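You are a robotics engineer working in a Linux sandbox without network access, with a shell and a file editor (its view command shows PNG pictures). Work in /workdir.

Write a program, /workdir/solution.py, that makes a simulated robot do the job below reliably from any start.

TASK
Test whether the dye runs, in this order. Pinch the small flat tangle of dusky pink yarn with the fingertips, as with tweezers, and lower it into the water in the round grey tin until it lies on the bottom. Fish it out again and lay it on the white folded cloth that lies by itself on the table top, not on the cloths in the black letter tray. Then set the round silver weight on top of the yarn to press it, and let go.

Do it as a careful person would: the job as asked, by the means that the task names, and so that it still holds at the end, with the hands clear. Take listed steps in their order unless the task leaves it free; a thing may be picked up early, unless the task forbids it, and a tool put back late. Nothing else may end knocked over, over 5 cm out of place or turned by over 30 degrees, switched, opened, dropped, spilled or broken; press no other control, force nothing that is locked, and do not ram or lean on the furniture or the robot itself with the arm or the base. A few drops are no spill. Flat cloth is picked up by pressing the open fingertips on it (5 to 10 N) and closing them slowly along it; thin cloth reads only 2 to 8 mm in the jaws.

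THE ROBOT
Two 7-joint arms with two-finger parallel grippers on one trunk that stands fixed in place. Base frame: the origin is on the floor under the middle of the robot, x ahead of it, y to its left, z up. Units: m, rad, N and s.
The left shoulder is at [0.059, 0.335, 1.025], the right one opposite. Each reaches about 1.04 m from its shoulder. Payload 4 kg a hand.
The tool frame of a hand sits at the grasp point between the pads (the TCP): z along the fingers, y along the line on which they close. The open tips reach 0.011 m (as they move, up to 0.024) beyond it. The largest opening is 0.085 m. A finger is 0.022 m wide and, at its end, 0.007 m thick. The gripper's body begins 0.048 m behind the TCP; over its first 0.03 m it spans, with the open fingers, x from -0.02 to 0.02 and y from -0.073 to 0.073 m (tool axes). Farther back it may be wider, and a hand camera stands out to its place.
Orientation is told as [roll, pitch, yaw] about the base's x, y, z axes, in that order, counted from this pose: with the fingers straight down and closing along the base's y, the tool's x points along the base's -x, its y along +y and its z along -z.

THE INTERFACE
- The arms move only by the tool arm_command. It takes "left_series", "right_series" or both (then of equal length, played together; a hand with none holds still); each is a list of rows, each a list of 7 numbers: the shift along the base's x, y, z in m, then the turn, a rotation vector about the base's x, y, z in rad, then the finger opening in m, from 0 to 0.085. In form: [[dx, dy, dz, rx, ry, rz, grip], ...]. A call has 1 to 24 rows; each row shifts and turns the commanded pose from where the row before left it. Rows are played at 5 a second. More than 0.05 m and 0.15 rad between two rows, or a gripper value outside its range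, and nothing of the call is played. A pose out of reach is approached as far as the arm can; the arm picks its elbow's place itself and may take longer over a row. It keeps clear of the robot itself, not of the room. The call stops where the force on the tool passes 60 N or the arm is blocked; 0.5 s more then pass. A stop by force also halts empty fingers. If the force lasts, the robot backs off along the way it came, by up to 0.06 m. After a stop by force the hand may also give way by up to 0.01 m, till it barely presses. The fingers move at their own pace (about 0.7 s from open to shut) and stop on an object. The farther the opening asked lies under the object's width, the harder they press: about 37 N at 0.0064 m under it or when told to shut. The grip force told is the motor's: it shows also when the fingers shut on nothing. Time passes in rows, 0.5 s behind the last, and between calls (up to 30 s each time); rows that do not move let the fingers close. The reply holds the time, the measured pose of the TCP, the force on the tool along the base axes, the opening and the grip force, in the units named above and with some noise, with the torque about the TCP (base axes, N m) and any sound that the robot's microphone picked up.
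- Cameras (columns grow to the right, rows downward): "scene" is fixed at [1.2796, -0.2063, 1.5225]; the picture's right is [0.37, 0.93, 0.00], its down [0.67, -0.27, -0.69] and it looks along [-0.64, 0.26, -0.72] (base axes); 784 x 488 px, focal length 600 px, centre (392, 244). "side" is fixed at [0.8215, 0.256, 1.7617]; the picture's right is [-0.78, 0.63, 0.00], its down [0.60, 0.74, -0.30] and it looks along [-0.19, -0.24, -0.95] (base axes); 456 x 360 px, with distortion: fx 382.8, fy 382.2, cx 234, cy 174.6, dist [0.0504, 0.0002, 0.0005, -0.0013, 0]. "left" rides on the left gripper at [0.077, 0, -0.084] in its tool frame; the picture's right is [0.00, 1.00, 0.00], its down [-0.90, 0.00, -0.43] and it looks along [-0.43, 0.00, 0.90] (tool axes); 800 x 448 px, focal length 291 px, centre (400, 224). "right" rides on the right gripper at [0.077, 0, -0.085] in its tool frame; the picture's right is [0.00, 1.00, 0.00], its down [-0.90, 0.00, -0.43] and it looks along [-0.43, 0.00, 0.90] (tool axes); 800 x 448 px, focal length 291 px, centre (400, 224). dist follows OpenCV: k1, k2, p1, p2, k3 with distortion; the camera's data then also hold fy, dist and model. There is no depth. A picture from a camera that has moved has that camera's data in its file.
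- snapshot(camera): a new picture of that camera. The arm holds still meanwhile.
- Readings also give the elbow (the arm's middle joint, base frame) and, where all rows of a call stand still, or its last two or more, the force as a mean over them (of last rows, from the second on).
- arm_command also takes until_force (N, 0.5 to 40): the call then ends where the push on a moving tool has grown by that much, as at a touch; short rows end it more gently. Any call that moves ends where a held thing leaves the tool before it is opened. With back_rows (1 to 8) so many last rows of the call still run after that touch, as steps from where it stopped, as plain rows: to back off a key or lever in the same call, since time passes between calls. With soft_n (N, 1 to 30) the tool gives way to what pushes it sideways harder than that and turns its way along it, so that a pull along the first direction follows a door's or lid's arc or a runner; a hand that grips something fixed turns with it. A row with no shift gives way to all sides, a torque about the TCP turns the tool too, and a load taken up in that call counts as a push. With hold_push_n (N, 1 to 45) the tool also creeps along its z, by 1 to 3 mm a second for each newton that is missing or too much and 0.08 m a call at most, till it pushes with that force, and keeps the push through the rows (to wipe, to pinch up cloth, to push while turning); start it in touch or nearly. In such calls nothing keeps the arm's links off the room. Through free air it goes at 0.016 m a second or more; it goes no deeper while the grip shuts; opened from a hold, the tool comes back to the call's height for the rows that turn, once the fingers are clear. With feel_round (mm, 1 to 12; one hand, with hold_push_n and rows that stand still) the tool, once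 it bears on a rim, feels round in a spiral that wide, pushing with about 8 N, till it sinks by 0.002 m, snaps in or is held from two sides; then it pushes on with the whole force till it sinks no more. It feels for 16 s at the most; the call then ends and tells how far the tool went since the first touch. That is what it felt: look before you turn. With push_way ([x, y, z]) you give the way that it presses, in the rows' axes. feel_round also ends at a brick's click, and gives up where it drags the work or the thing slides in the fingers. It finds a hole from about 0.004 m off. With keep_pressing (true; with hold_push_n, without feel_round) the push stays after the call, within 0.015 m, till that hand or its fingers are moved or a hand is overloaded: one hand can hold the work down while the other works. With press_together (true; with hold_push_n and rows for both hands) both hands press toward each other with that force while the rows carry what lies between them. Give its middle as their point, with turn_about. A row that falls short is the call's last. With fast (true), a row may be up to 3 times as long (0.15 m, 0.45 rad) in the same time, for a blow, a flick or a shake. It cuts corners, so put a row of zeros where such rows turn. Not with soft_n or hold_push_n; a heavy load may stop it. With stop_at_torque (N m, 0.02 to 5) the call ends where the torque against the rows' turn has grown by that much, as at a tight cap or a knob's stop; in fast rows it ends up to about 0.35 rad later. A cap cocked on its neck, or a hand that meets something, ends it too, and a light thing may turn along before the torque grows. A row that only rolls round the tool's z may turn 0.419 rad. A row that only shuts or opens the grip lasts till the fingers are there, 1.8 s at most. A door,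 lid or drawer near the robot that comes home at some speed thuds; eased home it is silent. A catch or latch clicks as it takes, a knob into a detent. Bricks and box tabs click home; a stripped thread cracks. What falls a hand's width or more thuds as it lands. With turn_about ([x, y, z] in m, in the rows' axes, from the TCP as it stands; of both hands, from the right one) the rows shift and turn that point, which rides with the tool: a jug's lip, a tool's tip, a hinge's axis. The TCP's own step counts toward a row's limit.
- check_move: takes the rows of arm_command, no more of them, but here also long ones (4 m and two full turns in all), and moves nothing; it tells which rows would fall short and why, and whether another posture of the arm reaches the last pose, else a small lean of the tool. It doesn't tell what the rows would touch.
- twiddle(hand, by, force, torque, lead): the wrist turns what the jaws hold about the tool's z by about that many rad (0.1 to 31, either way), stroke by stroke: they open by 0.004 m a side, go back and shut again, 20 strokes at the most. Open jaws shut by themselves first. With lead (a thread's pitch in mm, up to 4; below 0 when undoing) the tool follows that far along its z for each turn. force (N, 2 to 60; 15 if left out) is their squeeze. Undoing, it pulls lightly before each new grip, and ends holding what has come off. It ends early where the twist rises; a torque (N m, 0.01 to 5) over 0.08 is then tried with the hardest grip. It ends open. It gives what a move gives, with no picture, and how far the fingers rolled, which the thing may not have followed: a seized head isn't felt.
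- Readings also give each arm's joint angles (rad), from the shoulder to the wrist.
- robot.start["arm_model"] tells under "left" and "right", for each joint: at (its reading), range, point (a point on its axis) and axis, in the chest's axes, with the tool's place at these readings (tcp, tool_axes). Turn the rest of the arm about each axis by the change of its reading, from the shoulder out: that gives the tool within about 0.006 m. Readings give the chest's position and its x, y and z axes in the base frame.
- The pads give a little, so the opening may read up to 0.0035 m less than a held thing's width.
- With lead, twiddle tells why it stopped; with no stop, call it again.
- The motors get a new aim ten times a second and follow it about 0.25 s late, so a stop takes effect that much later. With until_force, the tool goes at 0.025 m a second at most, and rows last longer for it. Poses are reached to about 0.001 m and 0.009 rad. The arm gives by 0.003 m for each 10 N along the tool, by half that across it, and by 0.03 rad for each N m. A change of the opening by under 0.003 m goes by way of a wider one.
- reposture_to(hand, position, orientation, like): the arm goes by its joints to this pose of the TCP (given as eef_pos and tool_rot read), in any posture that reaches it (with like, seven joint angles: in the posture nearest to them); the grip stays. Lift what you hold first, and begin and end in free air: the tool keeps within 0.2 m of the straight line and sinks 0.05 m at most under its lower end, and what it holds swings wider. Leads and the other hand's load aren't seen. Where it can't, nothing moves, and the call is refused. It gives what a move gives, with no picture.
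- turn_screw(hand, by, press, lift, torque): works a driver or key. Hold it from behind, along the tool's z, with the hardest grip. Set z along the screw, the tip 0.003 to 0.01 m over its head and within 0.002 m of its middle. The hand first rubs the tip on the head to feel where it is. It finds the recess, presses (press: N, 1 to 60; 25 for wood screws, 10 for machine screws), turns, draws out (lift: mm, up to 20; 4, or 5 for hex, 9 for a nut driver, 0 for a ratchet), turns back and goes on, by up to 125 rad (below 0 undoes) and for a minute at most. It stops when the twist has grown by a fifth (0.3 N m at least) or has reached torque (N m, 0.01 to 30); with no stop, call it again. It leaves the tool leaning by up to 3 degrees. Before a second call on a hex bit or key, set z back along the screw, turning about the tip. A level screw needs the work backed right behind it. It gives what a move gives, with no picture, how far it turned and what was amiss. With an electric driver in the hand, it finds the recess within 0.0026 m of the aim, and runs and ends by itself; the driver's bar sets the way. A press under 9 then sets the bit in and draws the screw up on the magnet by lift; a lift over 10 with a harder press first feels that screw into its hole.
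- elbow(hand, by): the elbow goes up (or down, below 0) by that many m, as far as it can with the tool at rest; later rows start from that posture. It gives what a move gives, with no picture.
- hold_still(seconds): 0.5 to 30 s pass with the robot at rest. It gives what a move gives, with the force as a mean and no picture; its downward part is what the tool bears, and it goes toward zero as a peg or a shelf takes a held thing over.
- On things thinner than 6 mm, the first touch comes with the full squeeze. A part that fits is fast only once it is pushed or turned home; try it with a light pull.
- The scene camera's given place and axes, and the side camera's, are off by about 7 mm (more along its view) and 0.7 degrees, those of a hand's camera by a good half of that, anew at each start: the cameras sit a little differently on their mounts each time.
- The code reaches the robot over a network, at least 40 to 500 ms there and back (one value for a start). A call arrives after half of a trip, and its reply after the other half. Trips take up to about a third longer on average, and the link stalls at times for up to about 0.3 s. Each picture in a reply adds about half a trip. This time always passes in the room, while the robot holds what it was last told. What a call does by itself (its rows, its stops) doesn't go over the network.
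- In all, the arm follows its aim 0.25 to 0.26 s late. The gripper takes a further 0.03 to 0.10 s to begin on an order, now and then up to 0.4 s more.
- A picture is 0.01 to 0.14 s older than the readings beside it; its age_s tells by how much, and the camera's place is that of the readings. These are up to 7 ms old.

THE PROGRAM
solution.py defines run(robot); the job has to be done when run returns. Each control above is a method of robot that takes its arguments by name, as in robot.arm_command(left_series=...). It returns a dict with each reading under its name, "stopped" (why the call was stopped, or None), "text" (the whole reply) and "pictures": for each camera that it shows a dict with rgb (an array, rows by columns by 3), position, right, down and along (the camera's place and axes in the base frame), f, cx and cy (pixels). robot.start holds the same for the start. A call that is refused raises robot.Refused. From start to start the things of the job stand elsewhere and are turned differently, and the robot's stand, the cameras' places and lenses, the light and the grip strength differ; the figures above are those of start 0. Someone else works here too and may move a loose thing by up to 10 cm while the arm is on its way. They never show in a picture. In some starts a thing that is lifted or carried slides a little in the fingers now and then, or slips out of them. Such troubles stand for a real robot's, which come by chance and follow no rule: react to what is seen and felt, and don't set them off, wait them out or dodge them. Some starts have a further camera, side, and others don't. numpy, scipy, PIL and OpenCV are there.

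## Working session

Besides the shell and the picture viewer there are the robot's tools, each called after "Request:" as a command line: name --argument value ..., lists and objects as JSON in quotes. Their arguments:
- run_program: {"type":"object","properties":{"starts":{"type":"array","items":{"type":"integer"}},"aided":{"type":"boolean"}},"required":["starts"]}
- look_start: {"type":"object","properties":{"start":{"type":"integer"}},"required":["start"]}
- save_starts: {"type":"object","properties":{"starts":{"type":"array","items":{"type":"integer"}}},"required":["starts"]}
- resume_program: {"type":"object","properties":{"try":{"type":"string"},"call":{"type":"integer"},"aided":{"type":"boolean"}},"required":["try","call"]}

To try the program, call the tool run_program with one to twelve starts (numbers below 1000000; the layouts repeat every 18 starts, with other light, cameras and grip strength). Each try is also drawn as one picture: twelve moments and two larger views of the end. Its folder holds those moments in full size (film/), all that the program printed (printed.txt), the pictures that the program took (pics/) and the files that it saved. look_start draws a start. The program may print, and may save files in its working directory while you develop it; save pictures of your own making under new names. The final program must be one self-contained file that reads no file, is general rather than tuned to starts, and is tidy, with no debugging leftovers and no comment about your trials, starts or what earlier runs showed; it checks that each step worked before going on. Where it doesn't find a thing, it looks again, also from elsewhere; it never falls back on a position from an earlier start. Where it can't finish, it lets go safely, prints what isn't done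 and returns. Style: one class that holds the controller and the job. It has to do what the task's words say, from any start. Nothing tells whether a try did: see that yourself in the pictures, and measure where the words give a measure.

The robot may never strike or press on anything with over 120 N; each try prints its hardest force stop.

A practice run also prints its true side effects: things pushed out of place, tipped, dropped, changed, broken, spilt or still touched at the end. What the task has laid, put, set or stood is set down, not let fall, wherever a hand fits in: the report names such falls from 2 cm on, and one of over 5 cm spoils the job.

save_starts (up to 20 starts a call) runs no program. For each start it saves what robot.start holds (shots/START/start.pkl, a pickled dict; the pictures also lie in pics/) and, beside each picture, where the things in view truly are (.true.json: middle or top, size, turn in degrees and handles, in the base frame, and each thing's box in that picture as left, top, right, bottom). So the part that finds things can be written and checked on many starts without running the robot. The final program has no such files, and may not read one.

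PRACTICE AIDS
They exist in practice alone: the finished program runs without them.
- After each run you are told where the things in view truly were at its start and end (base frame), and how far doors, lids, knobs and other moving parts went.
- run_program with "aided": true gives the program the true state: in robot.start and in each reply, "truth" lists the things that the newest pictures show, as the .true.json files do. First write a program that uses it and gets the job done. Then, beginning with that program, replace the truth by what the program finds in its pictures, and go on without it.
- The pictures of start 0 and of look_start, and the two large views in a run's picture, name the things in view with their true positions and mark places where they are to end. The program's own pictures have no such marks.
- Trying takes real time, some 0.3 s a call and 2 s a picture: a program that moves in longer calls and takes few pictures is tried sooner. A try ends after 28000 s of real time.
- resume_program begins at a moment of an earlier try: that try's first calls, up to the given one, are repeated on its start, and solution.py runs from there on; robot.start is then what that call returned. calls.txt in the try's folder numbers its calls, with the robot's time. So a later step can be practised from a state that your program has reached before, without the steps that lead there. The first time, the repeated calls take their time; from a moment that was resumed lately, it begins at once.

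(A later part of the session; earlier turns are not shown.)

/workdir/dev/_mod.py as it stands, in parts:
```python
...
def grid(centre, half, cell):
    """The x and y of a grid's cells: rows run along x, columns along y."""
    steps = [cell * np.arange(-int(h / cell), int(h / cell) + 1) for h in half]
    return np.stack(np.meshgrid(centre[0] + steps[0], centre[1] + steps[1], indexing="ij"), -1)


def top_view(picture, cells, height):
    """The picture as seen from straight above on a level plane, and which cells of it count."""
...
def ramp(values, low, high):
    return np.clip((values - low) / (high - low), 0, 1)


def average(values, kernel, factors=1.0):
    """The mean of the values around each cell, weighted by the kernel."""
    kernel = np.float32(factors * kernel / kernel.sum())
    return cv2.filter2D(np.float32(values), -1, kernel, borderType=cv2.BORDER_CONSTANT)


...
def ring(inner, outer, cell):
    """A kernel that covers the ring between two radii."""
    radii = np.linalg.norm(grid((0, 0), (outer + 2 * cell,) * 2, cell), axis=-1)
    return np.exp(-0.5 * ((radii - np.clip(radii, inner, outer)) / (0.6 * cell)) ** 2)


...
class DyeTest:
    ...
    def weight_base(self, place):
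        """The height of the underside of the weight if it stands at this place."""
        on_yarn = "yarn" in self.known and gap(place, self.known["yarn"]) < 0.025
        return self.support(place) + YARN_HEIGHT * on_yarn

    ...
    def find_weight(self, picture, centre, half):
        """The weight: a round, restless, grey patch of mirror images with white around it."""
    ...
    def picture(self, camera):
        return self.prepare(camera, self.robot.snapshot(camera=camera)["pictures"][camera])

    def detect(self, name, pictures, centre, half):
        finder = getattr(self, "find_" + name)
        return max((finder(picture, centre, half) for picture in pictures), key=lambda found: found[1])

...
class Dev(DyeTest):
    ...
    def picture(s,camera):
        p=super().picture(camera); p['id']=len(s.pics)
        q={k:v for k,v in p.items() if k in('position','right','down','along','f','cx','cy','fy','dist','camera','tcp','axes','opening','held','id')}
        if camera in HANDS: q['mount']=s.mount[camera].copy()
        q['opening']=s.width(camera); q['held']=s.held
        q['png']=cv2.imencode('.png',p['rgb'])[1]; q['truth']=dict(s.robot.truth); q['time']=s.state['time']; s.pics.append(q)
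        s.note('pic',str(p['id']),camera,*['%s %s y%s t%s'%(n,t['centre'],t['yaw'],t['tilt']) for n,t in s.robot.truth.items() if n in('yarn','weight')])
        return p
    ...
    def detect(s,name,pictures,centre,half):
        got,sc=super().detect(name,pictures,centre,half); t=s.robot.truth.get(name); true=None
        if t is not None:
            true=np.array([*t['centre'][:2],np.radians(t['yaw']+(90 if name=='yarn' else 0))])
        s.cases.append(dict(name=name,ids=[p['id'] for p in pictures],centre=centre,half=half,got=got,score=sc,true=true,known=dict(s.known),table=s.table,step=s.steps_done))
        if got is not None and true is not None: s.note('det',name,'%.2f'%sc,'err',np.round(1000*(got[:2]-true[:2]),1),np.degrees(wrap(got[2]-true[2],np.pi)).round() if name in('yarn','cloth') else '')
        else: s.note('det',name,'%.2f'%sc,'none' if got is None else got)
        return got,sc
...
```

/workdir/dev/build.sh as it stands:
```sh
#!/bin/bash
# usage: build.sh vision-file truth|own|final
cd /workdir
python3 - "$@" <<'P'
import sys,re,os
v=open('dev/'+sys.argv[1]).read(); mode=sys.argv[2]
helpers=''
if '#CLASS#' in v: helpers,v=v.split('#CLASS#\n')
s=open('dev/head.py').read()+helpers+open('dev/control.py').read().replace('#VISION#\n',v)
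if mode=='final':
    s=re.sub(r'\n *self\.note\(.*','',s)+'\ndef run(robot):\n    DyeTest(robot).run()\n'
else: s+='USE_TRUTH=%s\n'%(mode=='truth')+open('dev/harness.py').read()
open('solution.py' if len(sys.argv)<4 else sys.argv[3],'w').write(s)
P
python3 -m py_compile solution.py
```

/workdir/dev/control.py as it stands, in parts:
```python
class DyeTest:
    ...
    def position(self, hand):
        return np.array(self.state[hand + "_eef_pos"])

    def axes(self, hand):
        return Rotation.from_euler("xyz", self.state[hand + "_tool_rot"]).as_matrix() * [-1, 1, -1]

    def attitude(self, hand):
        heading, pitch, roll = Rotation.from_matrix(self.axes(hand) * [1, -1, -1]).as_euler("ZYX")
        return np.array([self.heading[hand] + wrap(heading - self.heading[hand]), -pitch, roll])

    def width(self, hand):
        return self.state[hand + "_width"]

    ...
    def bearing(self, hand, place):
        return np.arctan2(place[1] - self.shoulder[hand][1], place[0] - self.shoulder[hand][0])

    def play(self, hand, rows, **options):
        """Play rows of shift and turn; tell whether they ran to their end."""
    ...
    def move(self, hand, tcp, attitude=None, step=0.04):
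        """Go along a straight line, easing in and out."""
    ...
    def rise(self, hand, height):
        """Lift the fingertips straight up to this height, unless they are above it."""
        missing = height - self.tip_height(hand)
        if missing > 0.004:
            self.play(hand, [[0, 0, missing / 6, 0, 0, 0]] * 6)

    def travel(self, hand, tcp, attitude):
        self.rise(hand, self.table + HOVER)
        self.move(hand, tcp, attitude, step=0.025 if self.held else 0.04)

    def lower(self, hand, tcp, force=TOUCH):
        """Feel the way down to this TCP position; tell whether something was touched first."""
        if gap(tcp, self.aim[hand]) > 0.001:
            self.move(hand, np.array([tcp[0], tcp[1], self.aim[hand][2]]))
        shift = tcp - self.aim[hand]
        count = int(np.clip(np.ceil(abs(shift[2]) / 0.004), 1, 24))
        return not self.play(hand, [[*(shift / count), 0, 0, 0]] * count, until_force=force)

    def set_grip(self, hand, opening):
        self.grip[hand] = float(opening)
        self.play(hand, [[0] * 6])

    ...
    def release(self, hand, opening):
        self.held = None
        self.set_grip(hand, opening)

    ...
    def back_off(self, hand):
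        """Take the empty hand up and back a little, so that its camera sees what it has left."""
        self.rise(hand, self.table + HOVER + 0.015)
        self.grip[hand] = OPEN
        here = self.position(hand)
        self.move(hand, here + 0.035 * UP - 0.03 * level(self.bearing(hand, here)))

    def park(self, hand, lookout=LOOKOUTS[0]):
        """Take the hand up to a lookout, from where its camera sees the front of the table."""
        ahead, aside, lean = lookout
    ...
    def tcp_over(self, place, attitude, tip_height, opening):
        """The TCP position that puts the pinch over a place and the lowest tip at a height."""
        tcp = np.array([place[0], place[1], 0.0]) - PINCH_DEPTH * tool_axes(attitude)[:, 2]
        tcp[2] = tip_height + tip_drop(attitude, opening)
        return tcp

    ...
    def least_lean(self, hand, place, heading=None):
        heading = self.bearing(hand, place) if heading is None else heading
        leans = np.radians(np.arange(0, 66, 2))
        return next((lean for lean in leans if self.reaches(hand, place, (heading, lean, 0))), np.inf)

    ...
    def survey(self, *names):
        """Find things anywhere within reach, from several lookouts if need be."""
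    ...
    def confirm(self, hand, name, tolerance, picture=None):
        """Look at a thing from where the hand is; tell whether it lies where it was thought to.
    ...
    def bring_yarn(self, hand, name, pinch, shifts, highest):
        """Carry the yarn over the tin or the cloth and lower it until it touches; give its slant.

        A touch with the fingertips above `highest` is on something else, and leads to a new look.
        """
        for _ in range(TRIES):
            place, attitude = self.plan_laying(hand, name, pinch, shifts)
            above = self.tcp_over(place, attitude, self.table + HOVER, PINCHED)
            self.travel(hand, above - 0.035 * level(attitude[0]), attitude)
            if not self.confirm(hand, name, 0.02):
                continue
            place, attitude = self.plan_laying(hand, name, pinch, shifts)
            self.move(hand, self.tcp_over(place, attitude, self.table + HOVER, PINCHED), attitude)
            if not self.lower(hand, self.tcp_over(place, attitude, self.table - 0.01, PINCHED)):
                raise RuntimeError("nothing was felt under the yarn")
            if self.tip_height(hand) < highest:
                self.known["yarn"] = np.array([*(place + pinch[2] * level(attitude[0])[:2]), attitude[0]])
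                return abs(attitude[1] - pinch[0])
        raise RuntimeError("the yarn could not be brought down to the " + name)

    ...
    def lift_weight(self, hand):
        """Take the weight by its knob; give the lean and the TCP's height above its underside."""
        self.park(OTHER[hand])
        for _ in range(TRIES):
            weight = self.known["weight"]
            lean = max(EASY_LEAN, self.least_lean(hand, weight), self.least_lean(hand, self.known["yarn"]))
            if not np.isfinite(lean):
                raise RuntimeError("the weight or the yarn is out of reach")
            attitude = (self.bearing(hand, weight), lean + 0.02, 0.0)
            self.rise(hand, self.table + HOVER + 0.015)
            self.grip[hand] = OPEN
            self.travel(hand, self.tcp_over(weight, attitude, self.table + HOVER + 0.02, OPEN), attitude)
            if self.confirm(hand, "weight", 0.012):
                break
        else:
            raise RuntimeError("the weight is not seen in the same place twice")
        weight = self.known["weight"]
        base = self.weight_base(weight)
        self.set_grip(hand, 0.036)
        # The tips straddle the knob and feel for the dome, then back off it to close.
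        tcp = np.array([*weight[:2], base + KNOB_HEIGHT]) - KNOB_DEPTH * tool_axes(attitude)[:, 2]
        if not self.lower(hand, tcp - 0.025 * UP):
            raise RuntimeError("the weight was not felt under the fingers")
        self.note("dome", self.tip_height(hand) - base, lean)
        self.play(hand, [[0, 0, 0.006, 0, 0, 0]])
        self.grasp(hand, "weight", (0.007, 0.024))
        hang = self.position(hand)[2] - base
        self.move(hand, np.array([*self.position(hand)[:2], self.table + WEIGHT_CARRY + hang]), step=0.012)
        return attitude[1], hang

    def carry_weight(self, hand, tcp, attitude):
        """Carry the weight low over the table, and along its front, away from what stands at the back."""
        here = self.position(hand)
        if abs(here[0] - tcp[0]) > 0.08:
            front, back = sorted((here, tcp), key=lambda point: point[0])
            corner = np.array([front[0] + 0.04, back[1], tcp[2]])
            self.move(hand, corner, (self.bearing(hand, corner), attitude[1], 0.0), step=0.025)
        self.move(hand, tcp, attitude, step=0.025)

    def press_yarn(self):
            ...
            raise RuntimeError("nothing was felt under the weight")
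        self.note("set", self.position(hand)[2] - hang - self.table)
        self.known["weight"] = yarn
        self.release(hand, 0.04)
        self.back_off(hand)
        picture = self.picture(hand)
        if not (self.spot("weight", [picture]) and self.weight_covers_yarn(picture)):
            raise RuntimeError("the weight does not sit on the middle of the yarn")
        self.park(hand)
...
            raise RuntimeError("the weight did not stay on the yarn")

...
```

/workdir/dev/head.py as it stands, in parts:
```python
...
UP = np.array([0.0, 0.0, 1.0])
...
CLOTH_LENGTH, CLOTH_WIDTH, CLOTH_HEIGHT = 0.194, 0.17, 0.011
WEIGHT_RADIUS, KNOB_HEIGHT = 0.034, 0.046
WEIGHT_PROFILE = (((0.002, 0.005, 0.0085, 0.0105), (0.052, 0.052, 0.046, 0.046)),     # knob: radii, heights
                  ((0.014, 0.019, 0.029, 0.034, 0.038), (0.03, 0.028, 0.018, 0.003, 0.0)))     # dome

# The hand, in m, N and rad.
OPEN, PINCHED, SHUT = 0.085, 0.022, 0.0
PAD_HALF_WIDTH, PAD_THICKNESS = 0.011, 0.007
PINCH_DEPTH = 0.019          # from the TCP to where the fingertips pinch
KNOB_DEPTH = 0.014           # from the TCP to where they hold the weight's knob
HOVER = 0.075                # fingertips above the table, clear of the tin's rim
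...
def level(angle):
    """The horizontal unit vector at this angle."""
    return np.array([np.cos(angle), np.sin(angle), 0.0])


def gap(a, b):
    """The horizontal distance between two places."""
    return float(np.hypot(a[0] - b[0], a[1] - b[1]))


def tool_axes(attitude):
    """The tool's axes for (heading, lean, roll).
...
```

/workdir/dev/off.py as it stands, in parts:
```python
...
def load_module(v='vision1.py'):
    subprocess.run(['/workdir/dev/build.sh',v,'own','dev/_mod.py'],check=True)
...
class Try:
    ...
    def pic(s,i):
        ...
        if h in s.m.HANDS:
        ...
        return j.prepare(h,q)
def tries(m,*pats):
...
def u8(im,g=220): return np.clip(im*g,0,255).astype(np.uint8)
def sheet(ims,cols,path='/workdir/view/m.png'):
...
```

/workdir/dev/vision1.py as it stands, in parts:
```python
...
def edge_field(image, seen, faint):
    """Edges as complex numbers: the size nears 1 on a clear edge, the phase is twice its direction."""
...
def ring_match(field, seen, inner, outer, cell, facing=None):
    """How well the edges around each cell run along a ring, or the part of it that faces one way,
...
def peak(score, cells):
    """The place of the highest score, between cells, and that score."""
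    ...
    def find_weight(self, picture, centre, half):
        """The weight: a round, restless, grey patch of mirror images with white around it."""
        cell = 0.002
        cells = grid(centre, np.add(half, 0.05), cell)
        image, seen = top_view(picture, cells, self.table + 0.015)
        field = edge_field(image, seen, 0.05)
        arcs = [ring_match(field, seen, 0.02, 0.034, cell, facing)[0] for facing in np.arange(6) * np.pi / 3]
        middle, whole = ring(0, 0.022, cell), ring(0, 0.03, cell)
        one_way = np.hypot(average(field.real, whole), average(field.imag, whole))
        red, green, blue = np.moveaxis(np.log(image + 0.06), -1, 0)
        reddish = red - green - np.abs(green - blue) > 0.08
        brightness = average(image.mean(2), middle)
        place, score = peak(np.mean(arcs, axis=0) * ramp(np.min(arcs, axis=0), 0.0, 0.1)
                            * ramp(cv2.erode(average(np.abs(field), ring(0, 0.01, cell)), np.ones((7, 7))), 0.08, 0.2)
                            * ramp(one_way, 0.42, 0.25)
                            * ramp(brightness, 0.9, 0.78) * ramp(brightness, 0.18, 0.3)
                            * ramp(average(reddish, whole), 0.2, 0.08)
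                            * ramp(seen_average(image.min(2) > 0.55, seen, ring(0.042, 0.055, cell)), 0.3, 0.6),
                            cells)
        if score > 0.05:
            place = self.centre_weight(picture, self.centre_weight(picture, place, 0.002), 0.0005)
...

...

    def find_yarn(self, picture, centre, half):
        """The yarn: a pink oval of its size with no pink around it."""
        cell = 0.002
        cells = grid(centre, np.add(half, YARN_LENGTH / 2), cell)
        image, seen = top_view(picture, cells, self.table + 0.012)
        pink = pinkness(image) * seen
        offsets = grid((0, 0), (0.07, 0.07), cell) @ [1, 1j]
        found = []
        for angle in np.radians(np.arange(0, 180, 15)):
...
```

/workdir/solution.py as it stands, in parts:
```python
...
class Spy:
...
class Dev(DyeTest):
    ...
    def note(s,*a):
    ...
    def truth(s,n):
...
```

View /workdir/view/m.png

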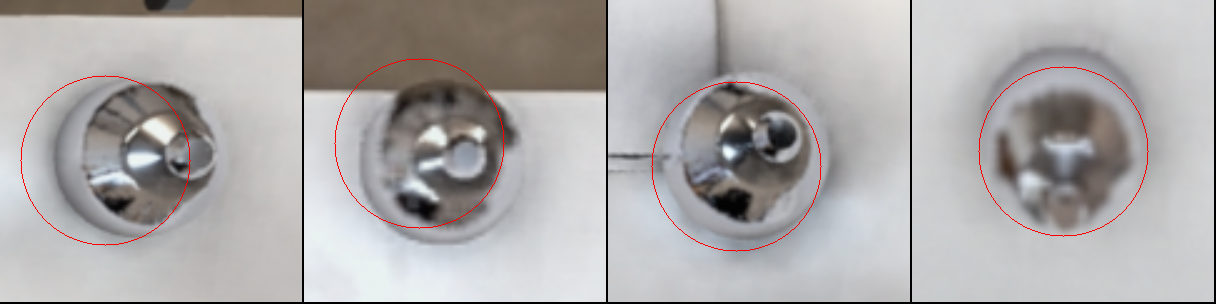

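```bash
cd /workdir/dev; python3 - <<'E'
s=open('control.py').read()
s=s.replace('''            self.rise(hand, self.table + HOVER + 0.015)
            self.grip[hand] = OPEN
            self.travel(hand, self.tcp_over(weight, attitude, self.table + HOVER + 0.02, OPEN), attitude)
            if self.confirm(hand, "weight", 0.012):
''','''            # Hold the camera straight over the weight, unless that takes a longer reach.
            above = self.tcp_over(weight, attitude, self.table + HOVER + 0.025, OPEN)
            too_far = (above + tool_axes(attitude) @ CAMERA_PLACE - weight * [1, 1, 0]) @ level(attitude[0])
            self.grip[hand] = OPEN
            self.travel(hand, above - max(too_far, 0.0) * level(attitude[0]), attitude)
            if self.confirm(hand, "weight", 0.015):
''')
s=s.replace('''        self.set_grip(hand, 0.036)
''','''        self.grip[hand] = 0.044
''').replace('''        self.play(hand, [[0, 0, 0.006, 0, 0, 0]])
''','''        self.play(hand, [[0, 0, 0.009, 0, 0, 0]])
''').replace('''        if not self.lower(hand, tcp - 0.025 * UP):
''','''        self.move(hand, np.array([*tcp[:2], self.aim[hand][2]]))
        if not self.lower(hand, tcp - 0.03 * UP):
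''')
s=s.replace('''        here = self.position(hand)
        if abs(here[0] - tcp[0]) > 0.08:
            front, back = sorted((here, tcp), key=lambda point: point[0])
            corner = np.array([front[0] + 0.04, back[1], tcp[2]])
''','''        front, back = self.known["yarn"][0], max(self.position(hand), tcp, key=lambda point: point[0])
        if back[0] > front + 0.06:
            corner = np.array([front + 0.01, back[1], tcp[2]])
''').replace("Carry the weight low over the table, and along its front, away from what stands at the back.","Carry the weight low over the table, going sideways only in front of what stands at the back.")
s=s.replace('''        self.park(hand)
        if not self.confirm(hand, "weight", 0.03):
''','''        self.survey("weight")
        if gap(self.known["weight"], yarn) > 0.035:
''')
s=s.replace("above - 0.035 * level(attitude[0]), attitude)","above - 0.02 * level(attitude[0]), attitude)")
open('control.py','w').write(s)
h=open('head.py').read()
h=h.replace("PINCH_DEPTH = 0.019 ","CAMERA_PLACE = (0.077, 0.0, -0.084)      # in the tool frame\nPINCH_DEPTH = 0.019 ")
open('head.py','w').write(h)
E
cat > sab.py <<'E'
ROUNDS=40
class Sab(Dev):
    def setup(s):
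        s.rng=np.random.default_rng(int(abs(s.position('left')[0])*1e4)+SEED); s.nw=NW; s.ny=NY
    def lift_weight(s,hand):
        lean,hang=super().lift_weight(hand)
        s.note('lifted',s.width(hand),s.truth('weight'),s.position(hand)+KNOB_DEPTH*s.axes(hand)[:,2])
        if s.nw>0:
            s.nw-=1; y,c=s.known['yarn'],s.known['cloth']; k=s.nw%3
            if k==0:
                a=max([c[2]+i*np.pi/2 for i in range(4)],key=lambda a:level(a)@level(s.rng.uniform(.7,1.9))); half=CLOTH_LENGTH/2 if abs(np.sin(a-c[2]))<.5 else CLOTH_WIDTH/2
                p=c[:2]+(half+s.rng.uniform(0,.02))*level(a)[:2]
            elif k==1: p=y[:2]+s.rng.choice([-1,1])*s.rng.uniform(.018,.04)*level(y[2]+np.pi/2)[:2]+s.rng.uniform(-.02,.02)*level(y[2])[:2]
            else: p=y[:2]+s.rng.uniform(.045,.07)*level(y[2]+(np.pi if np.cos(y[2])<0 else 0))[:2]
            s.move(hand,np.array([*p,s.position(hand)[2]]),(s.bearing(hand,p),max(lean,s.least_lean(hand,p)),0),step=.025)
            s.release(hand,.05); raise RuntimeError('~w%d'%k)
        return lean,hang
    def pinch_yarn(s,hand,target,sink):
        pinch=super().pinch_yarn(hand,target,sink)
        if s.ny>0 and (s.steps_done==1 or s.ny>NY/2):
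            s.ny-=1; t=s.known['tin']; d=s.rng.uniform(*DIST); p=t[:2]+d*level(s.rng.uniform(.9,1.9))[:2]
            att=(s.bearing(hand,p)+s.rng.uniform(-.2,1.0),pinch[0],pinch[1])
            s.travel(hand,s.tcp_over(p,att,s.table+HOVER,PINCHED),att); s.release(hand,.05); s.known['yarn']=np.array([*p,att[0]]); raise RuntimeError('~y%.3f'%d)
        return pinch
def run(robot):
    spy=Spy(robot); job=Sab(spy); job.setup()
    import builtins
    globals()['print']=lambda *a:(None if 'Setback' in a[0] else builtins.print(*a),spy.lines.append('PRINT '+' '.join(map(str,a))))
    try: job.run()
    except Exception: print(traceback.format_exc()[-600:])
    open('trace.txt','w').write('\n'.join(spy.lines)+'\n')
    st={k:v for k,v in robot.start.items() if k!='text'}
    pickle.dump(dict(start=st,table=job.table,known=job.known,pics=job.pics,cases=job.cases),open('log.pkl','wb'))
E
cat > sab.sh <<'E'
#!/bin/bash
cd /workdir/dev; ./build.sh vision1.py own; echo "NW=$1; NY=$2; SEED=${3:-0}; DIST=(${4:-.04,.115})" >> ../solution.py; cat sab.py >> ../solution.py
E
chmod +x sab.sh; ./sab.sh 6 0
```

```text
(no output)
```

Request:
run_program --starts '[51,52,54]' --aided true

```text
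start 51: the program ran to its end; ended at 315 s after 157 calls; force stops 0; side effects: none; picture: runs/013_start51/film.png
truly, at the start (base frame, m): yarn tangle middle [0.66, -0.102, 0.746], turned 106.0 degrees; striped tin middle [0.717, -0.293, 0.767], turned -171.0 degrees; folded cotton middle [0.72, 0.09, 0.745], turned 9.0 degrees; pattern weight middle [0.634, 0.368, 0.766], turned -35.0 degrees
truly, at the end (base frame, m): yarn tangle middle [0.715, 0.054, 0.757], turned 129.0 degrees; striped tin middle [0.717, -0.293, 0.767], turned -171.0 degrees; folded cotton middle [0.716, 0.059, 0.745], turned 14.0 degrees; pattern weight middle [0.713, 0.055, 0.79], turned -65.0 degrees; calico piece middle [0.928, -0.326, 0.854], its own corners [[0.861, -0.2, 0.816], [0.86, -0.437, 0.806], [1.019, -0.444, 0.856], [1.026, -0.21, 0.86]], 78% lying open; pin pot middle [0.72, -0.45, 0.752], turned -90.0 degrees
truly, parts that move: copy key slides from 0 (shut) to 2 (open) mm: -0 at the start, -0 to -0 on the way, -0 at the end; copier power key slides from 0 (shut) to 2 (open) mm: -0 at the start, -0 to -0 on the way, -0 at the end
Done: the dipped yarn lies on the cloth under the weight.

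start 52: the program ran to its end; ended at 289 s after 145 calls; force stops 0; side effects: none; picture: runs/013_start52/film.png
truly, at the start (base frame, m): yarn tangle middle [0.72, -0.051, 0.746], turned 20.0 degrees; striped tin middle [0.681, -0.268, 0.767], turned 89.0 degrees; folded cotton middle [0.684, 0.219, 0.745], turned 169.0 degrees; pattern weight middle [0.884, 0.269, 0.766], turned 139.0 degrees
truly, at the end (base frame, m): yarn tangle middle [0.686, 0.217, 0.757], turned -46.0 degrees; striped tin middle [0.681, -0.268, 0.767], turned 89.0 degrees; folded cotton middle [0.682, 0.216, 0.745], turned 169.0 degrees; pattern weight middle [0.687, 0.216, 0.789], turned 143.0 degrees; calico piece middle [0.928, -0.275, 0.854], its own corners [[0.861, -0.15, 0.816], [0.86, -0.387, 0.806], [1.019, -0.394, 0.856], [1.026, -0.159, 0.86]], 78% lying open; pin pot middle [0.72, -0.4, 0.752], turned -90.0 degrees; stitched canvas middle [0.873, -0.59, 0.949], turned -93.0 degrees; table easel middle [0.885, -0.579, 0.98], turned -90.0 degrees
truly, parts that move: copy key slides from 0 (shut) to 2 (open) mm: -0 at the start, -0 to -0 on the way, -0 at the end; copier power key slides from 0 (shut) to 2 (open) mm: -0 at the start, -0 to -0 on the way, -0 at the end; copier lid turns from 0 (shut) to 80 (open) degrees: -0 at the start, -0 to -0 on the way, -0 at the end
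Done: the dipped yarn lies on the cloth under the weight.

start 54: the program ran to its end; ended at 400 s after 193 calls; force stops 0; side effects: none; picture: runs/013_start54/film.png
truly, at the start (base frame, m): yarn tangle middle [0.749, -0.071, 0.746], turned 3.0 degrees; striped tin middle [0.741, -0.245, 0.767], turned -63.0 degrees; folded cotton middle [0.744, 0.109, 0.745], turned 4.0 degrees; pattern weight middle [0.778, 0.335, 0.766], turned 144.0 degrees
truly, at the end (base frame, m): yarn tangle middle [0.752, 0.078, 0.757], turned -53.0 degrees; striped tin middle [0.741, -0.245, 0.767], turned -63.0 degrees; folded cotton middle [0.744, 0.082, 0.745], turned 8.0 degrees; pattern weight middle [0.753, 0.078, 0.79], turned 118.0 degrees; pin pot middle [0.77, -0.45, 0.752], turned -90.0 degrees; calico piece middle [0.978, -0.326, 0.854], its own corners [[0.911, -0.2, 0.816], [0.91, -0.438, 0.806], [1.069, -0.444, 0.856], [1.076, -0.21, 0.86]], 78% lying open
truly, parts that move: copy key slides from 0 (shut) to 2 (open) mm: -0 at the start, -0 to -0 on the way, -0 at the end; copier power key slides from 0 (shut) to 2 (open) mm: -0 at the start, -0 to -0 on the way, -0 at the end
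Done: the dipped yarn lies on the cloth under the weight.
```

```bash
cd /workdir/dev; for d in $(ls -d ../runs/* | tail -3); do echo $d; grep "PRINT\|NOTE dome\|NOTE lifted\|NOTE set\|NOTE covers" $d/trace.txt | sed 's/NOTE //; s/PRINT Setback: //' | cut -c1-110 | tr '\n' '|' | sed 's/~/\n~/g'; echo; done
```

```text
../runs/013_start51
dome 0.0264 0.2618|lifted 0.0157 weight [0.633, 0.366, 0.808] t0 [0.6358 0.366  0.8299]|
~w2|dome 0.0347 0.2618|lifted 0.0163 weight [0.775, 0.121, 0.815] t13 [0.77   0.1223 0.8383]|
~w1|dome 0.0527 0.2618|the fingers closed to 0.0 mm, not on the weight|dome 0.0401 0.2618|lifted 0.015 weight [0.676, 0.088, 0.816] t17 [0.6815 0.0868 0.8425]|
~w0|dome 0.0363 0.2618|lifted 0.0156 weight [0.696, 0.176, 0.815] t14 [0.7    0.1799 0.8395]|
~w2|dome 0.0354 0.2618|lifted 0.0159 weight [0.754, 0.097, 0.819] t5 [0.7484 0.0998 0.8405]|
~w1|dome 0.0379 0.2618|lifted 0.0159 weight [0.681, 0.083, 0.816] t14 [0.6821 0.0849 0.8414]|
~w0|dome 0.0356 0.2618|lifted 0.0153 weight [0.682, 0.168, 0.814] t12 [0.6852 0.1712 0.8378]|set 0.0231|covers 0.0049 -0.0016 479 0|PRINT Done: the dipped yarn lies on the cloth under the weight.|
../runs/013_start52
dome 0.0275 0.384|lifted 0.0162 weight [0.884, 0.266, 0.807] t0 [0.885  0.2657 0.8303]|
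~w2|dome 0.0344 0.2618|lifted 0.016 weight [0.746, 0.255, 0.814] t13 [0.7422 0.255  0.8374]|
~w1|dome 0.0336 0.2618|lifted 0.016 weight [0.678, 0.25, 0.816] t11 [0.6754 0.2525 0.8372]|
~w0|dome 0.0371 0.2618|lifted 0.0161 weight [0.708, 0.3, 0.819] t0 [0.7102 0.3    0.8412]|
~w2|dome 0.0348 0.2618|lifted 0.0159 weight [0.749, 0.254, 0.814] t12 [0.7439 0.2541 0.837 ]|
~w1|dome 0.0336 0.2618|lifted 0.016 weight [0.733, 0.209, 0.815] t13 [0.7257 0.2098 0.838 ]|
~w0|dome 0.0372 0.2618|lifted 0.016 weight [0.707, 0.294, 0.819] t0 [0.7063 0.2941 0.841 ]|set 0.0127|covers -0.0001 0.0018 406 0|PRINT Done: the dipped yarn lies on the cloth under the weight.|
../runs/013_start54
dome 0.0271 0.2618|lifted 0.016 weight [0.779, 0.333, 0.809] t0 [0.7817 0.3331 0.8317]|
~w2|dome 0.0313 0.2618|lifted 0.0157 weight [0.813, 0.147, 0.814] t12 [0.8046 0.1488 0.8358]|
~w1|dome 0.0228 0.2618|the fingers closed to 0.0 mm, not on the weight|dome 0.0358 0.2618|the fingers closed to 0.2 mm, not on the weight|dome 0.0373 0.2618|the fingers closed to 0.0 mm, not on the weight|dome 0.0334 0.2618|lifted 0.0143 weight [0.71, 0.124, 0.815] t13 [0.7191 0.121  0.8378]|the weight slipped out of the fingers|dome 0.0365 0.2618|lifted 0.0155 weight [0.74, 0.199, 0.816] t11 [0.7466 0.202  0.8408]|the weight slipped out of the fingers|dome 0.0326 0.2793|lifted 0.0161 weight [0.816, 0.106, 0.815] t12 [0.8119 0.1073 0.8381]|
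~w1|dome 0.0264 0.2618|lifted 0.0157 weight [0.772, 0.036, 0.808] t0 [0.775  0.0345 0.8305]|
~w0|dome 0.0364 0.2618|the weight slipped out of the fingers|dome 0.0261 0.2618|lifted 0.0158 weight [0.765, 0.238, 0.808] t0 [0.767  0.2374 0.8297]|set 0.0238|covers -0.0006 0.0003 489 0|PRINT Done: the dipped yarn lies on the cloth under the weight.|
```

```bash
cd /workdir/dev; cat > t7.py <<'E'
from off import *
m=load_module(); ims=[]
for t in tries(m,*(sys.argv[1:] or ['013*'])):
    for c in t.d['cases']:
        if c['name']!='weight' or max(c['half'])>.2: continue
        i=c['ids'][0]; tr=t.d['pics'][i]['truth']['weight']
        if tr['tilt']<4: continue
        p=t.pic(i); t.job.known=dict(c['known']); t.job.table=c['table']
        g,sc=t.job.find_weight(p,c['centre'],c['half']); ce=np.array(tr['centre'])
        im=u8(m.top_view(p,m.grid(ce,(.05,.05),.0005),ce[2]+.019)[0]).copy()
        g=(g[:2]-ce[:2])*2000+100; cv2.circle(im,(int(g[1]),int(g[0])),17,(255,0,0),1)
        cl=t.d['pics'][i]['truth']['cloth']['centre']
        cv2.putText(im,'%s #%d t%d s%.1f cy%.3f'%(t.name[-2:],i,tr['tilt'],sc,cl[1]),(2,12),0,.42,(0,0,255),1); ims.append(im)
sheet(ims,7)
E
python3 t7.py
```

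```text
(no output)
```

View /workdir/view/m.png

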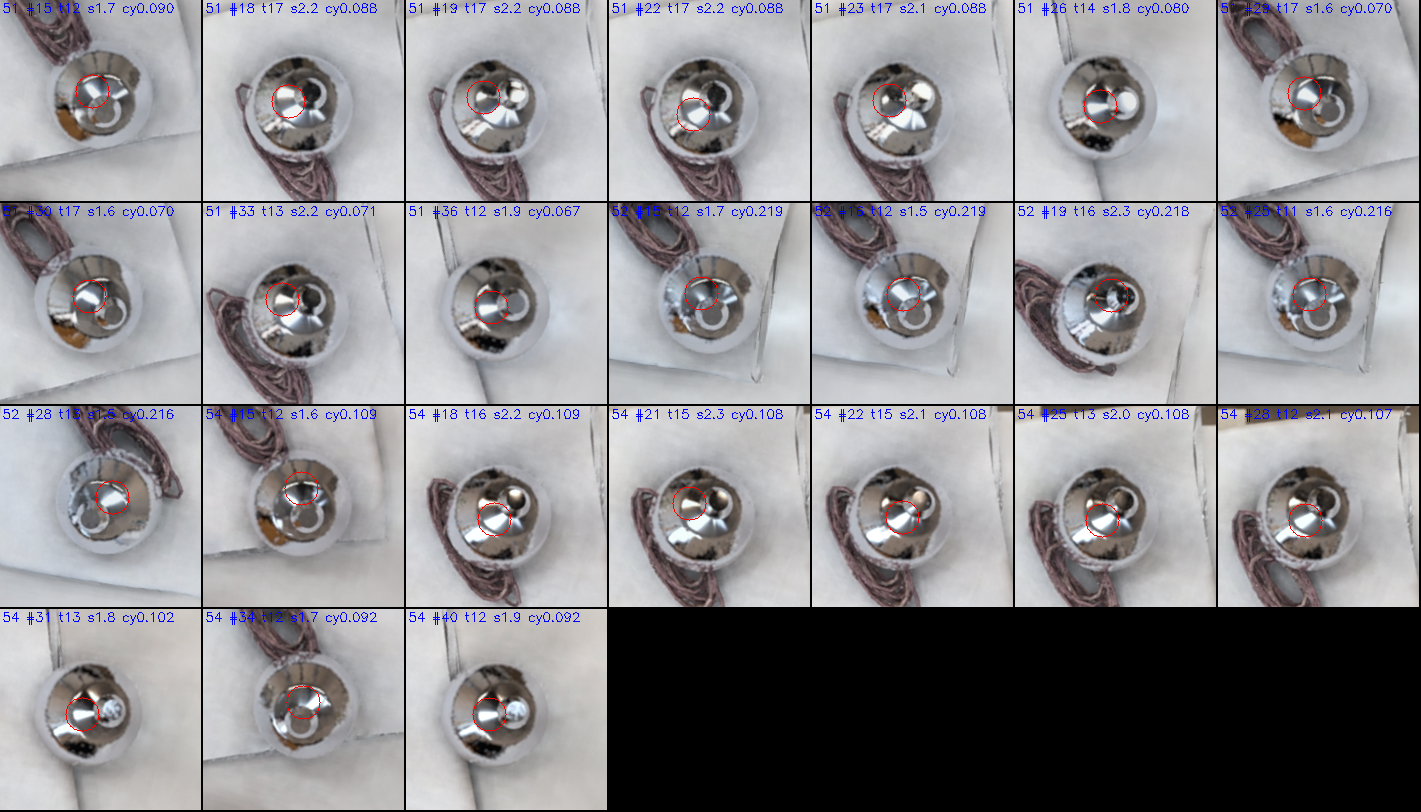

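```bash
cd /workdir/dev; python3 - <<'E'
s=open('vision1.py').read()
s=s.replace('''    def find_yarn(''','''    def find_knob(self, picture, place):
        """The weight's knob, a small ball, which stands off its middle when the weight is tilted."""
        cell = 0.0005
        cells = grid(place, (0.032, 0.032), cell)
        image, seen = top_view(picture, cells, self.weight_base(place) + KNOB_HEIGHT)
        field = edge_field(image, seen, 0.03)
        score = sum(ring_match(field, seen, inner, outer, cell)[0] for inner, outer in KNOB_RINGS)
        return peak(score * (np.linalg.norm(cells - place[:2], axis=-1) < 0.022), cells)

    def find_yarn(''')
open('vision1.py','w').write(s)
h=open('head.py').read()
h=h.replace("WEIGHT_PROFILE =","KNOB_RINGS = ((0.0045, 0.006), (0.0075, 0.0085))      # radii of its mirrored horizon and its outline\nWEIGHT_PROFILE =")
open('head.py','w').write(h)
E
cat > t7.py <<'E'
from off import *
m=load_module(); ims=[]; E=[]
for t in tries(m,*(sys.argv[1:] or ['013*'])):
    for c in t.d['cases']:
        if c['name']!='weight' or max(c['half'])>.2: continue
        i=c['ids'][0]; tr=t.d['pics'][i]['truth']['weight']
        p=t.pic(i)
        if p['tcp'][2]>1: continue
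        t.job.known=dict(c['known']); t.job.table=c['table']
        g0,sc=t.job.find_weight(p,c['centre'],c['half']); ce=np.array(tr['centre'])
        g,ks=t.job.find_knob(p,g0); e=1000*(g-ce[:2])
        if tr['tilt']<4:
            E.append((*e,*(1000*(g0[:2]-ce[:2])),ks))
            if np.hypot(*e)<4 and ks>.4: continue
        im=u8(m.top_view(p,m.grid(ce,(.03,.03),.0004),t.job.weight_base(g0)+.046)[0]).copy()
        g=(g[:2]-ce[:2])*2500+75; cv2.circle(im,(int(g[1]),int(g[0])),24,(255,0,0),1)
        cv2.putText(im,'%s #%d t%d k%.2f'%(t.name[-2:],i,tr['tilt'],ks),(2,12),0,.42,(0,0,255),1); ims.append(im)
E=np.array(E); print(len(E),E.mean(0).round(2),E.std(0).round(2),np.abs(E).max(0).round(2),E[:,4].min())
sheet(ims[:45],9)
E
python3 t7.py '013*' '00[567]*' '01[02]*'
```

```text
101 [ 1.23  0.15  0.9  -0.5   0.94] [1.98 3.08 1.15 1.88 0.19] [11.15 17.04  3.68 17.79  1.33] 0.5657637119293213
```

View /workdir/view/m.png

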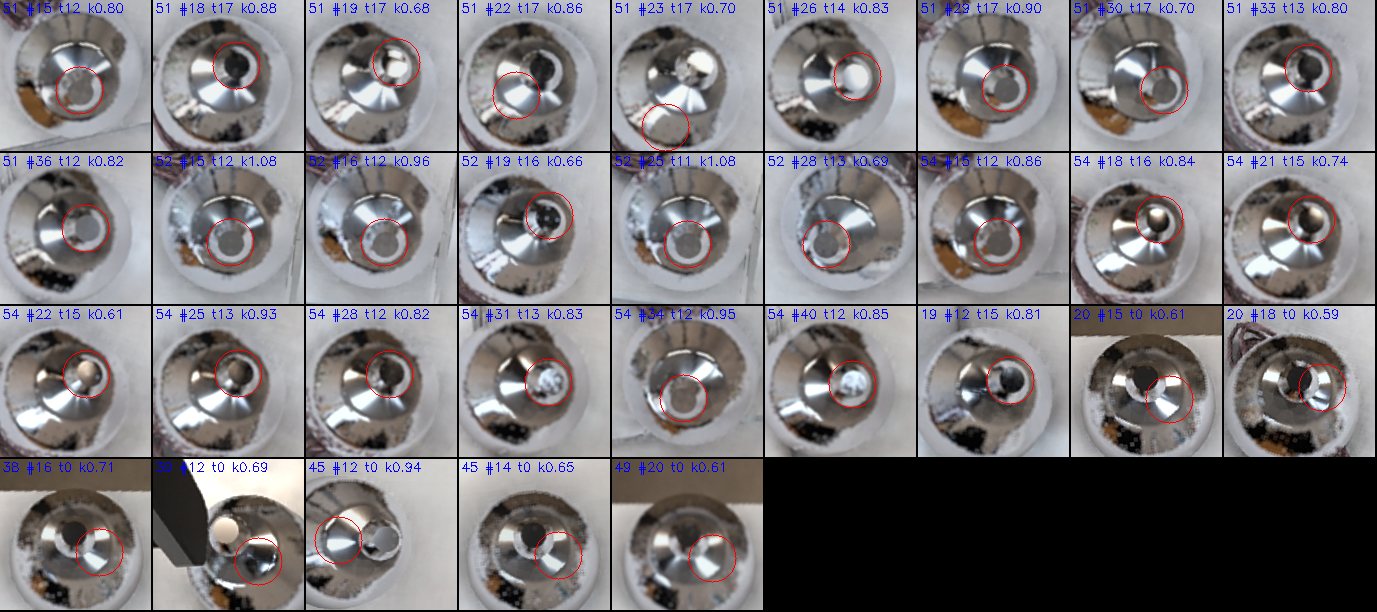

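```bash
cd /workdir/dev; cat > t8.py <<'E'
from off import *
m=load_module(); D=[]
for t in tries(m,'013*','00[567]*','01[02]*'):
    for c in t.d['cases']:
        if c['name']!='weight' or max(c['half'])>.2: continue
        i=c['ids'][0]; tr=t.d['pics'][i]['truth']['weight']; p=t.pic(i)
        if p['tcp'][2]>1 or m.gap(c['centre'],tr['centre'])>.03: continue
        t.job.known=dict(c['known']); t.job.table=c['table']
        g0,sc=t.job.find_weight(p,c['centre'],c['half'])
        cells=m.grid(g0,(.036,.036),.0005); im,seen=m.top_view(p,cells,t.job.weight_base(g0)+.046)
        D.append((t.name[-2:],i,tr['tilt'],np.array(tr['centre'][:2]),g0[:2],cells,im,seen))
pickle.dump(D,open('/tmp/knob.pkl','wb'))
E
python3 t8.py; cat > t9.py <<'E'
from off import *
m=load_module(); D=pickle.load(open('/tmp/knob.pkl','rb')); cell=.0005
import itertools
res={}
for n,i,tilt,ce,g0,cells,im,seen in D:
  dist=np.linalg.norm(cells-g0,axis=-1)
  for faint in(.02,.04):
    f=m.edge_field(im,seen,faint)
    A=np.array([[m.ring_match(f,seen,a,b,cell,fa)[0] for fa in np.arange(6)*np.pi/3] for a,b in m.KNOB_RINGS])
    s=A.sum(0); inner=m.average(np.abs(f),m.ring(0,.0035,cell))
    for wm,wi,wp in itertools.product((0,1,2),(0,.5,1),(0,10)):
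        sc=s.mean(0)+wm*s.min(0)-wi*inner-wp*dist
        g,_=m.peak(np.where(dist<.026,sc+2,0),cells)
        e=abs(np.linalg.norm(g-ce)-.024*np.sin(np.radians(tilt)))*1000
        sep=sc[np.linalg.norm(cells-g,axis=-1)<.002].max()-sc[(np.linalg.norm(cells-g,axis=-1)>.005)&(dist<.026)].max()
        res.setdefault((faint,wm,wi,wp),[]).append((e,sep/(1+wm)))
for k,v in sorted(res.items(),key=lambda kv:((np.array(kv[1])[:,0]>4.5).sum(),-np.percentile(np.array(kv[1])[:,1],4)))[:10]:
    v=np.array(v); print(k,(v[:,0]>4.5).sum(),v[:,0].max().round(1),np.sort(v[:,1])[:5].round(2),[D[j][:3] for j in np.where(v[:,0]>4.5)[0]])
E
python3 t9.py
```

```text
(0.04, 0, 0, 10) 1 5.0 [0.   0.01 0.02 0.02 0.03] [('54', 28, 12)]
(0.02, 0, 0, 10) 3 18.1 [0. 0. 0. 0. 0.] [('51', 33, 13), ('54', 28, 12), ('19', 12, 15)]
(0.04, 1, 0, 10) 6 18.3 [0.   0.   0.01 0.01 0.02] [('51', 23, 17), ('54', 21, 15), ('54', 28, 12), ('19', 12, 15), ('20', 18, 0), ('49', 20, 0)]
(0.04, 0, 0.5, 10) 7 18.1 [0.01 0.04 0.05 0.06 0.07] [('51', 19, 17), ('51', 23, 17), ('51', 33, 13), ('52', 19, 16), ('54', 22, 15), ('54', 28, 12), ('19', 12, 15)]
(0.04, 0, 0.5, 0) 7 18.2 [0.01 0.01 0.02 0.03 0.05] [('51', 19, 17), ('51', 23, 17), ('51', 33, 13), ('52', 19, 16), ('54', 22, 15), ('19', 12, 15), ('49', 20, 0)]
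(0.02, 0, 0.5, 10) 8 18.2 [0.   0.03 0.04 0.05 0.05] [('51', 19, 17), ('51', 23, 17), ('51', 33, 13), ('52', 19, 16), ('52', 28, 13), ('54', 22, 15), ('54', 28, 12), ('19', 12, 15)]
(0.04, 0, 0, 0) 9 28.1 [0.   0.01 0.01 0.01 0.02] [('51', 23, 17), ('20', 15, 0), ('20', 18, 0), ('21', 15, 0), ('30', 15, 0), ('38', 16, 0), ('43', 12, 0), ('45', 14, 0), ('49', 20, 0)]
(0.04, 2, 0, 10) 9 28.0 [0.   0.01 0.01 0.01 0.02] [('51', 23, 17), ('51', 30, 17), ('54', 21, 15), ('54', 28, 12), ('19', 12, 15), ('20', 18, 0), ('43', 12, 0), ('45', 14, 0), ('49', 20, 0)]
(0.04, 1, 0.5, 10) 10 18.3 [0.   0.02 0.02 0.04 0.05] [('51', 19, 17), ('51', 23, 17), ('51', 30, 17), ('51', 33, 13), ('52', 19, 16), ('54', 21, 15), ('54', 22, 15), ('54', 28, 12), ('19', 12, 15), ('49', 20, 0)]
(0.04, 2, 1, 0) 10 18.3 [0.01 0.01 0.02 0.02 0.03] [('51', 19, 17), ('51', 23, 17), ('51', 30, 17), ('51', 33, 13), ('52', 19, 16), ('54', 21, 15), ('54', 22, 15), ('54', 28, 12), ('19', 12, 15), ('49', 20, 0)]
```

```bash
cd /workdir/dev; cat > t10.py <<'E'
from off import *
m=load_module(); D=pickle.load(open('/tmp/knob.pkl','rb')); cell=.0005
ims=[]
pick=[d for d in D if (d[0],d[1]) in[('51',19),('51',23),('51',33),('52',19),('54',22),('54',28),('54',31),('19',12),('20',18),('49',20),('43',12),('45',14),('51',12),('52',12),('54',12),('37',12)]]
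for n,i,tilt,ce,g0,cells,im,seen in pick:
    f=m.edge_field(im,seen,.04); dist=np.linalg.norm(cells-g0,axis=-1)
    sc=sum(m.ring_match(f,seen,a,b,cell)[0] for a,b in m.KNOB_RINGS)-10*dist+2
    a,b=np.unravel_index(sc.argmax(),sc.shape); c=cv2.resize(u8(im[a-30:a+31,b-30:b+31]),None,fx=3,fy=3,interpolation=cv2.INTER_CUBIC)
    for r in(.0055,.0085): 
        for an in np.arange(0,6.28,.52): cv2.circle(c,(int(91+r*6000*np.cos(an)),int(91+r*6000*np.sin(an))),1,(255,0,0),-1)
    cv2.putText(c,'%s #%d t%d'%(n,i,tilt),(2,12),0,.42,(0,0,255),1); ims.append(c)
sheet(ims,8)
E
python3 t10.py
```

```text
(no output)
```

View /workdir/view/m.png

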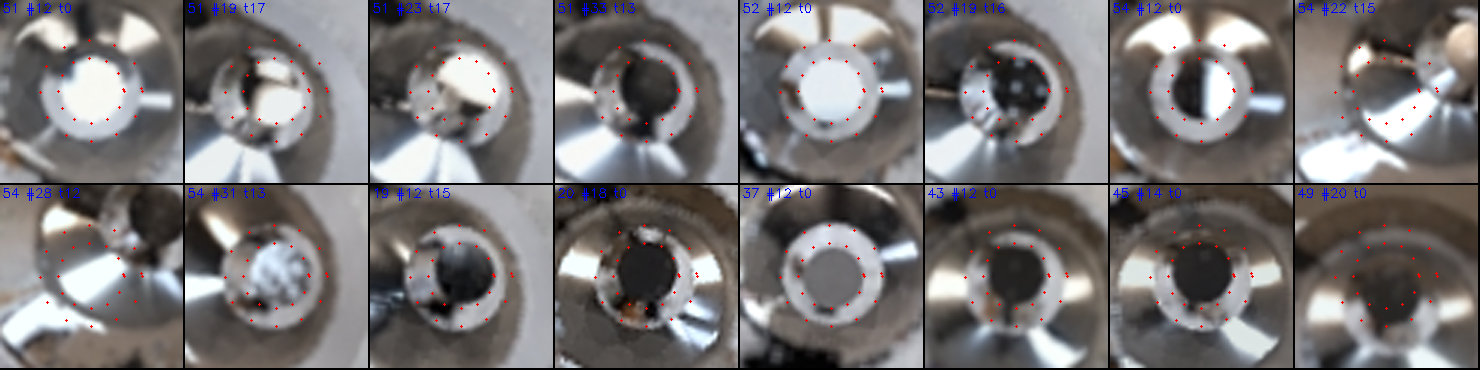

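```bash
cd /workdir/dev; cat > t9.py <<'E'
from off import *
m=load_module(); D=pickle.load(open('/tmp/knob.pkl','rb')); cell=.0005
import itertools
res={}
for n,i,tilt,ce,g0,cells,im,seen in D:
    dist=np.linalg.norm(cells-g0,axis=-1)
    f=m.edge_field(im,seen,.04); I=im.mean(2)
    inner=m.ring_match(f,seen,.004,.0055,cell)[0]; outer=m.ring_match(f,seen,.0075,.0085,cell)[0]
    for hi in(9,1.0):
        light=m.ramp(I,.4,.62)*m.ramp(I,hi+.08,hi-.05)
        con=m.average(light,m.ring(.0058,.007,cell))-m.average(light,m.ring(.0095,.0115,cell))
        for wi,wc,wp in itertools.product((0,.5,1),(.5,1,2),(0,5,10)):
            sc=outer+wi*inner+wc*con-wp*dist
            g,_=m.peak(np.where(dist<.026,sc+2,0),cells)
            e=abs(np.linalg.norm(g-ce)-.024*np.sin(np.radians(tilt)))*1000
            sep=sc[np.linalg.norm(cells-g,axis=-1)<.002].max()-sc[(np.linalg.norm(cells-g,axis=-1)>.005)&(dist<.026)].max()
            res.setdefault((hi,wi,wc,wp),[]).append((e,sep/(1+wi+wc)))
for k,v in sorted(res.items(),key=lambda kv:((np.array(kv[1])[:,0]>4.5).sum(),-np.percentile(np.array(kv[1])[:,1],4)))[:8]:
    v=np.array(v); print(k,(v[:,0]>4.5).sum(),v[:,0].max().round(1),np.sort(v[:,1])[:6].round(2),[D[j][:3] for j in np.where(v[:,0]>4.5)[0]])
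E
python3 t9.py
```

```text
(1.0, 1, 0.5, 10) 0 3.1 [0.01 0.02 0.04 0.05 0.06 0.06] []
(1.0, 0.5, 1, 10) 1 12.1 [0.02 0.03 0.05 0.06 0.06 0.07] [('49', 20, 0)]
(1.0, 1, 0.5, 5) 1 13.7 [0.   0.05 0.05 0.05 0.06 0.07] [('49', 20, 0)]
(1.0, 0.5, 0.5, 10) 1 12.2 [0.01 0.05 0.05 0.05 0.06 0.06] [('49', 20, 0)]
(1.0, 1, 1, 5) 1 12.6 [0.03 0.04 0.04 0.05 0.06 0.06] [('49', 20, 0)]
(1.0, 1, 1, 10) 1 12.5 [0.02 0.04 0.06 0.06 0.06 0.06] [('49', 20, 0)]
(1.0, 1, 1, 0) 1 12.7 [0.02 0.03 0.03 0.04 0.04 0.05] [('49', 20, 0)]
(1.0, 0.5, 0.5, 5) 1 12.2 [0.01 0.03 0.03 0.03 0.05 0.05] [('49', 20, 0)]
```

```bash
cd /workdir/dev; cp vision1.py vision1_b.py; python3 - <<'E'
s=open('vision1.py').read()
a=s.index("        if score > 0.05:"); b=s.index("    def find_yarn(")
s=s[:a]+'''        if score > 0.05 and picture["position"][2] < self.table + 0.35:
            place = self.find_knob(picture, place)
        return np.array([*place, 0.0]), score / 0.18

    def find_knob(self, picture, middle):
        """The weight's knob from close by: a light ring on the darker dome, off its middle if it is tilted."""
        cell = 0.0005
        cells = grid(middle, (0.038, 0.038), cell)
        image, seen = top_view(picture, cells, self.weight_base(middle) + KNOB_HEIGHT)
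        field = edge_field(image, seen, 0.04)
        light = ramp(image.mean(2), 0.4, 0.62) * ramp(image.mean(2), 1.08, 0.95)
        score = (ring_match(field, seen, 0.004, 0.0055, cell)[0] + ring_match(field, seen, 0.0075, 0.0085, cell)[0]
                 + 0.5 * (average(light, ring(0.0058, 0.007, cell)) - average(light, ring(0.0095, 0.0115, cell))))
        return peak(score - 10 * np.linalg.norm(cells - middle, axis=-1), cells)[0]

'''+s[b:]
open('vision1.py','w').write(s)
h=open('head.py').read()
a=h.index("KNOB_RINGS"); b=h.index("\n# The hand")
open('head.py','w').write(h[:a]+h[b:])
E
cat > t8.py <<'E'
from off import *
m=load_module(); R={}
for t in tries(m,*(sys.argv[1:] or ['013*','00[567]*','01[02]*'])):
    for c in t.d['cases']:
        if c['name']!='weight' or (t.name in('010_start32','007_start32') and c['ids'][0]>9): continue
        i=c['ids'][0]; tr=t.d['pics'][i]['truth']['weight']; P=[t.pic(j) for j in c['ids']]
        t.job.known=dict(c['known']); t.job.table=c['table']
        g,sc=t.job.detect('weight',P,c['centre'],c['half'])
        if sc<1: continue
        k=('wide' if P[0]['tcp'][2]>1 else 'near' if m.gap(c['centre'],tr['centre'])<.03 else 'moved','tilted' if tr['tilt']>3 else 'high' if tr['centre'][2]>.785 else 'up')
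        e=abs(m.gap(g,tr['centre'])-.024*np.sin(np.radians(tr['tilt'])))*1000
        R.setdefault(k,[]).append((round(e,1),t.name[-7:],i))
for k,v in sorted(R.items()): print(k,len(v),np.median([x[0] for x in v]),sorted(v)[::-1][:3])
E
python3 t8.py
```

```text
('moved', 'up') 3 1.7 [(np.float64(17.4), 'start45', 12), (np.float64(1.7), 'start54', 43), (np.float64(1.2), 'start39', 12)]
('near', 'high') 42 1.2 [(np.float64(2.5), 'start49', 38), (np.float64(2.5), 'start45', 16), (np.float64(2.5), 'start37', 14)]
('near', 'tilted') 25 0.9 [(np.float64(2.9), 'start52', 28), (np.float64(2.4), 'start51', 22), (np.float64(2.3), 'start54', 34)]
('near', 'up') 56 0.9 [(np.float64(13.7), 'start49', 20), (np.float64(3.0), 'start52', 31), (np.float64(2.8), 'start52', 22)]
('wide', 'high') 29 4.6 [(np.float64(21.5), 'start54', 47), (np.float64(9.3), 'tart122', 15), (np.float64(9.2), 'start43', 15)]
('wide', 'tilted') 21 5.1 [(np.float64(17.9), 'start52', 23), (np.float64(17.1), 'start52', 13), (np.float64(15.7), 'start52', 26)]
('wide', 'up') 61 5.1 [(np.float64(16.5), 'start52', 29), (np.float64(15.8), 'start52', 20), (np.float64(13.5), 'start34', 2)]
```

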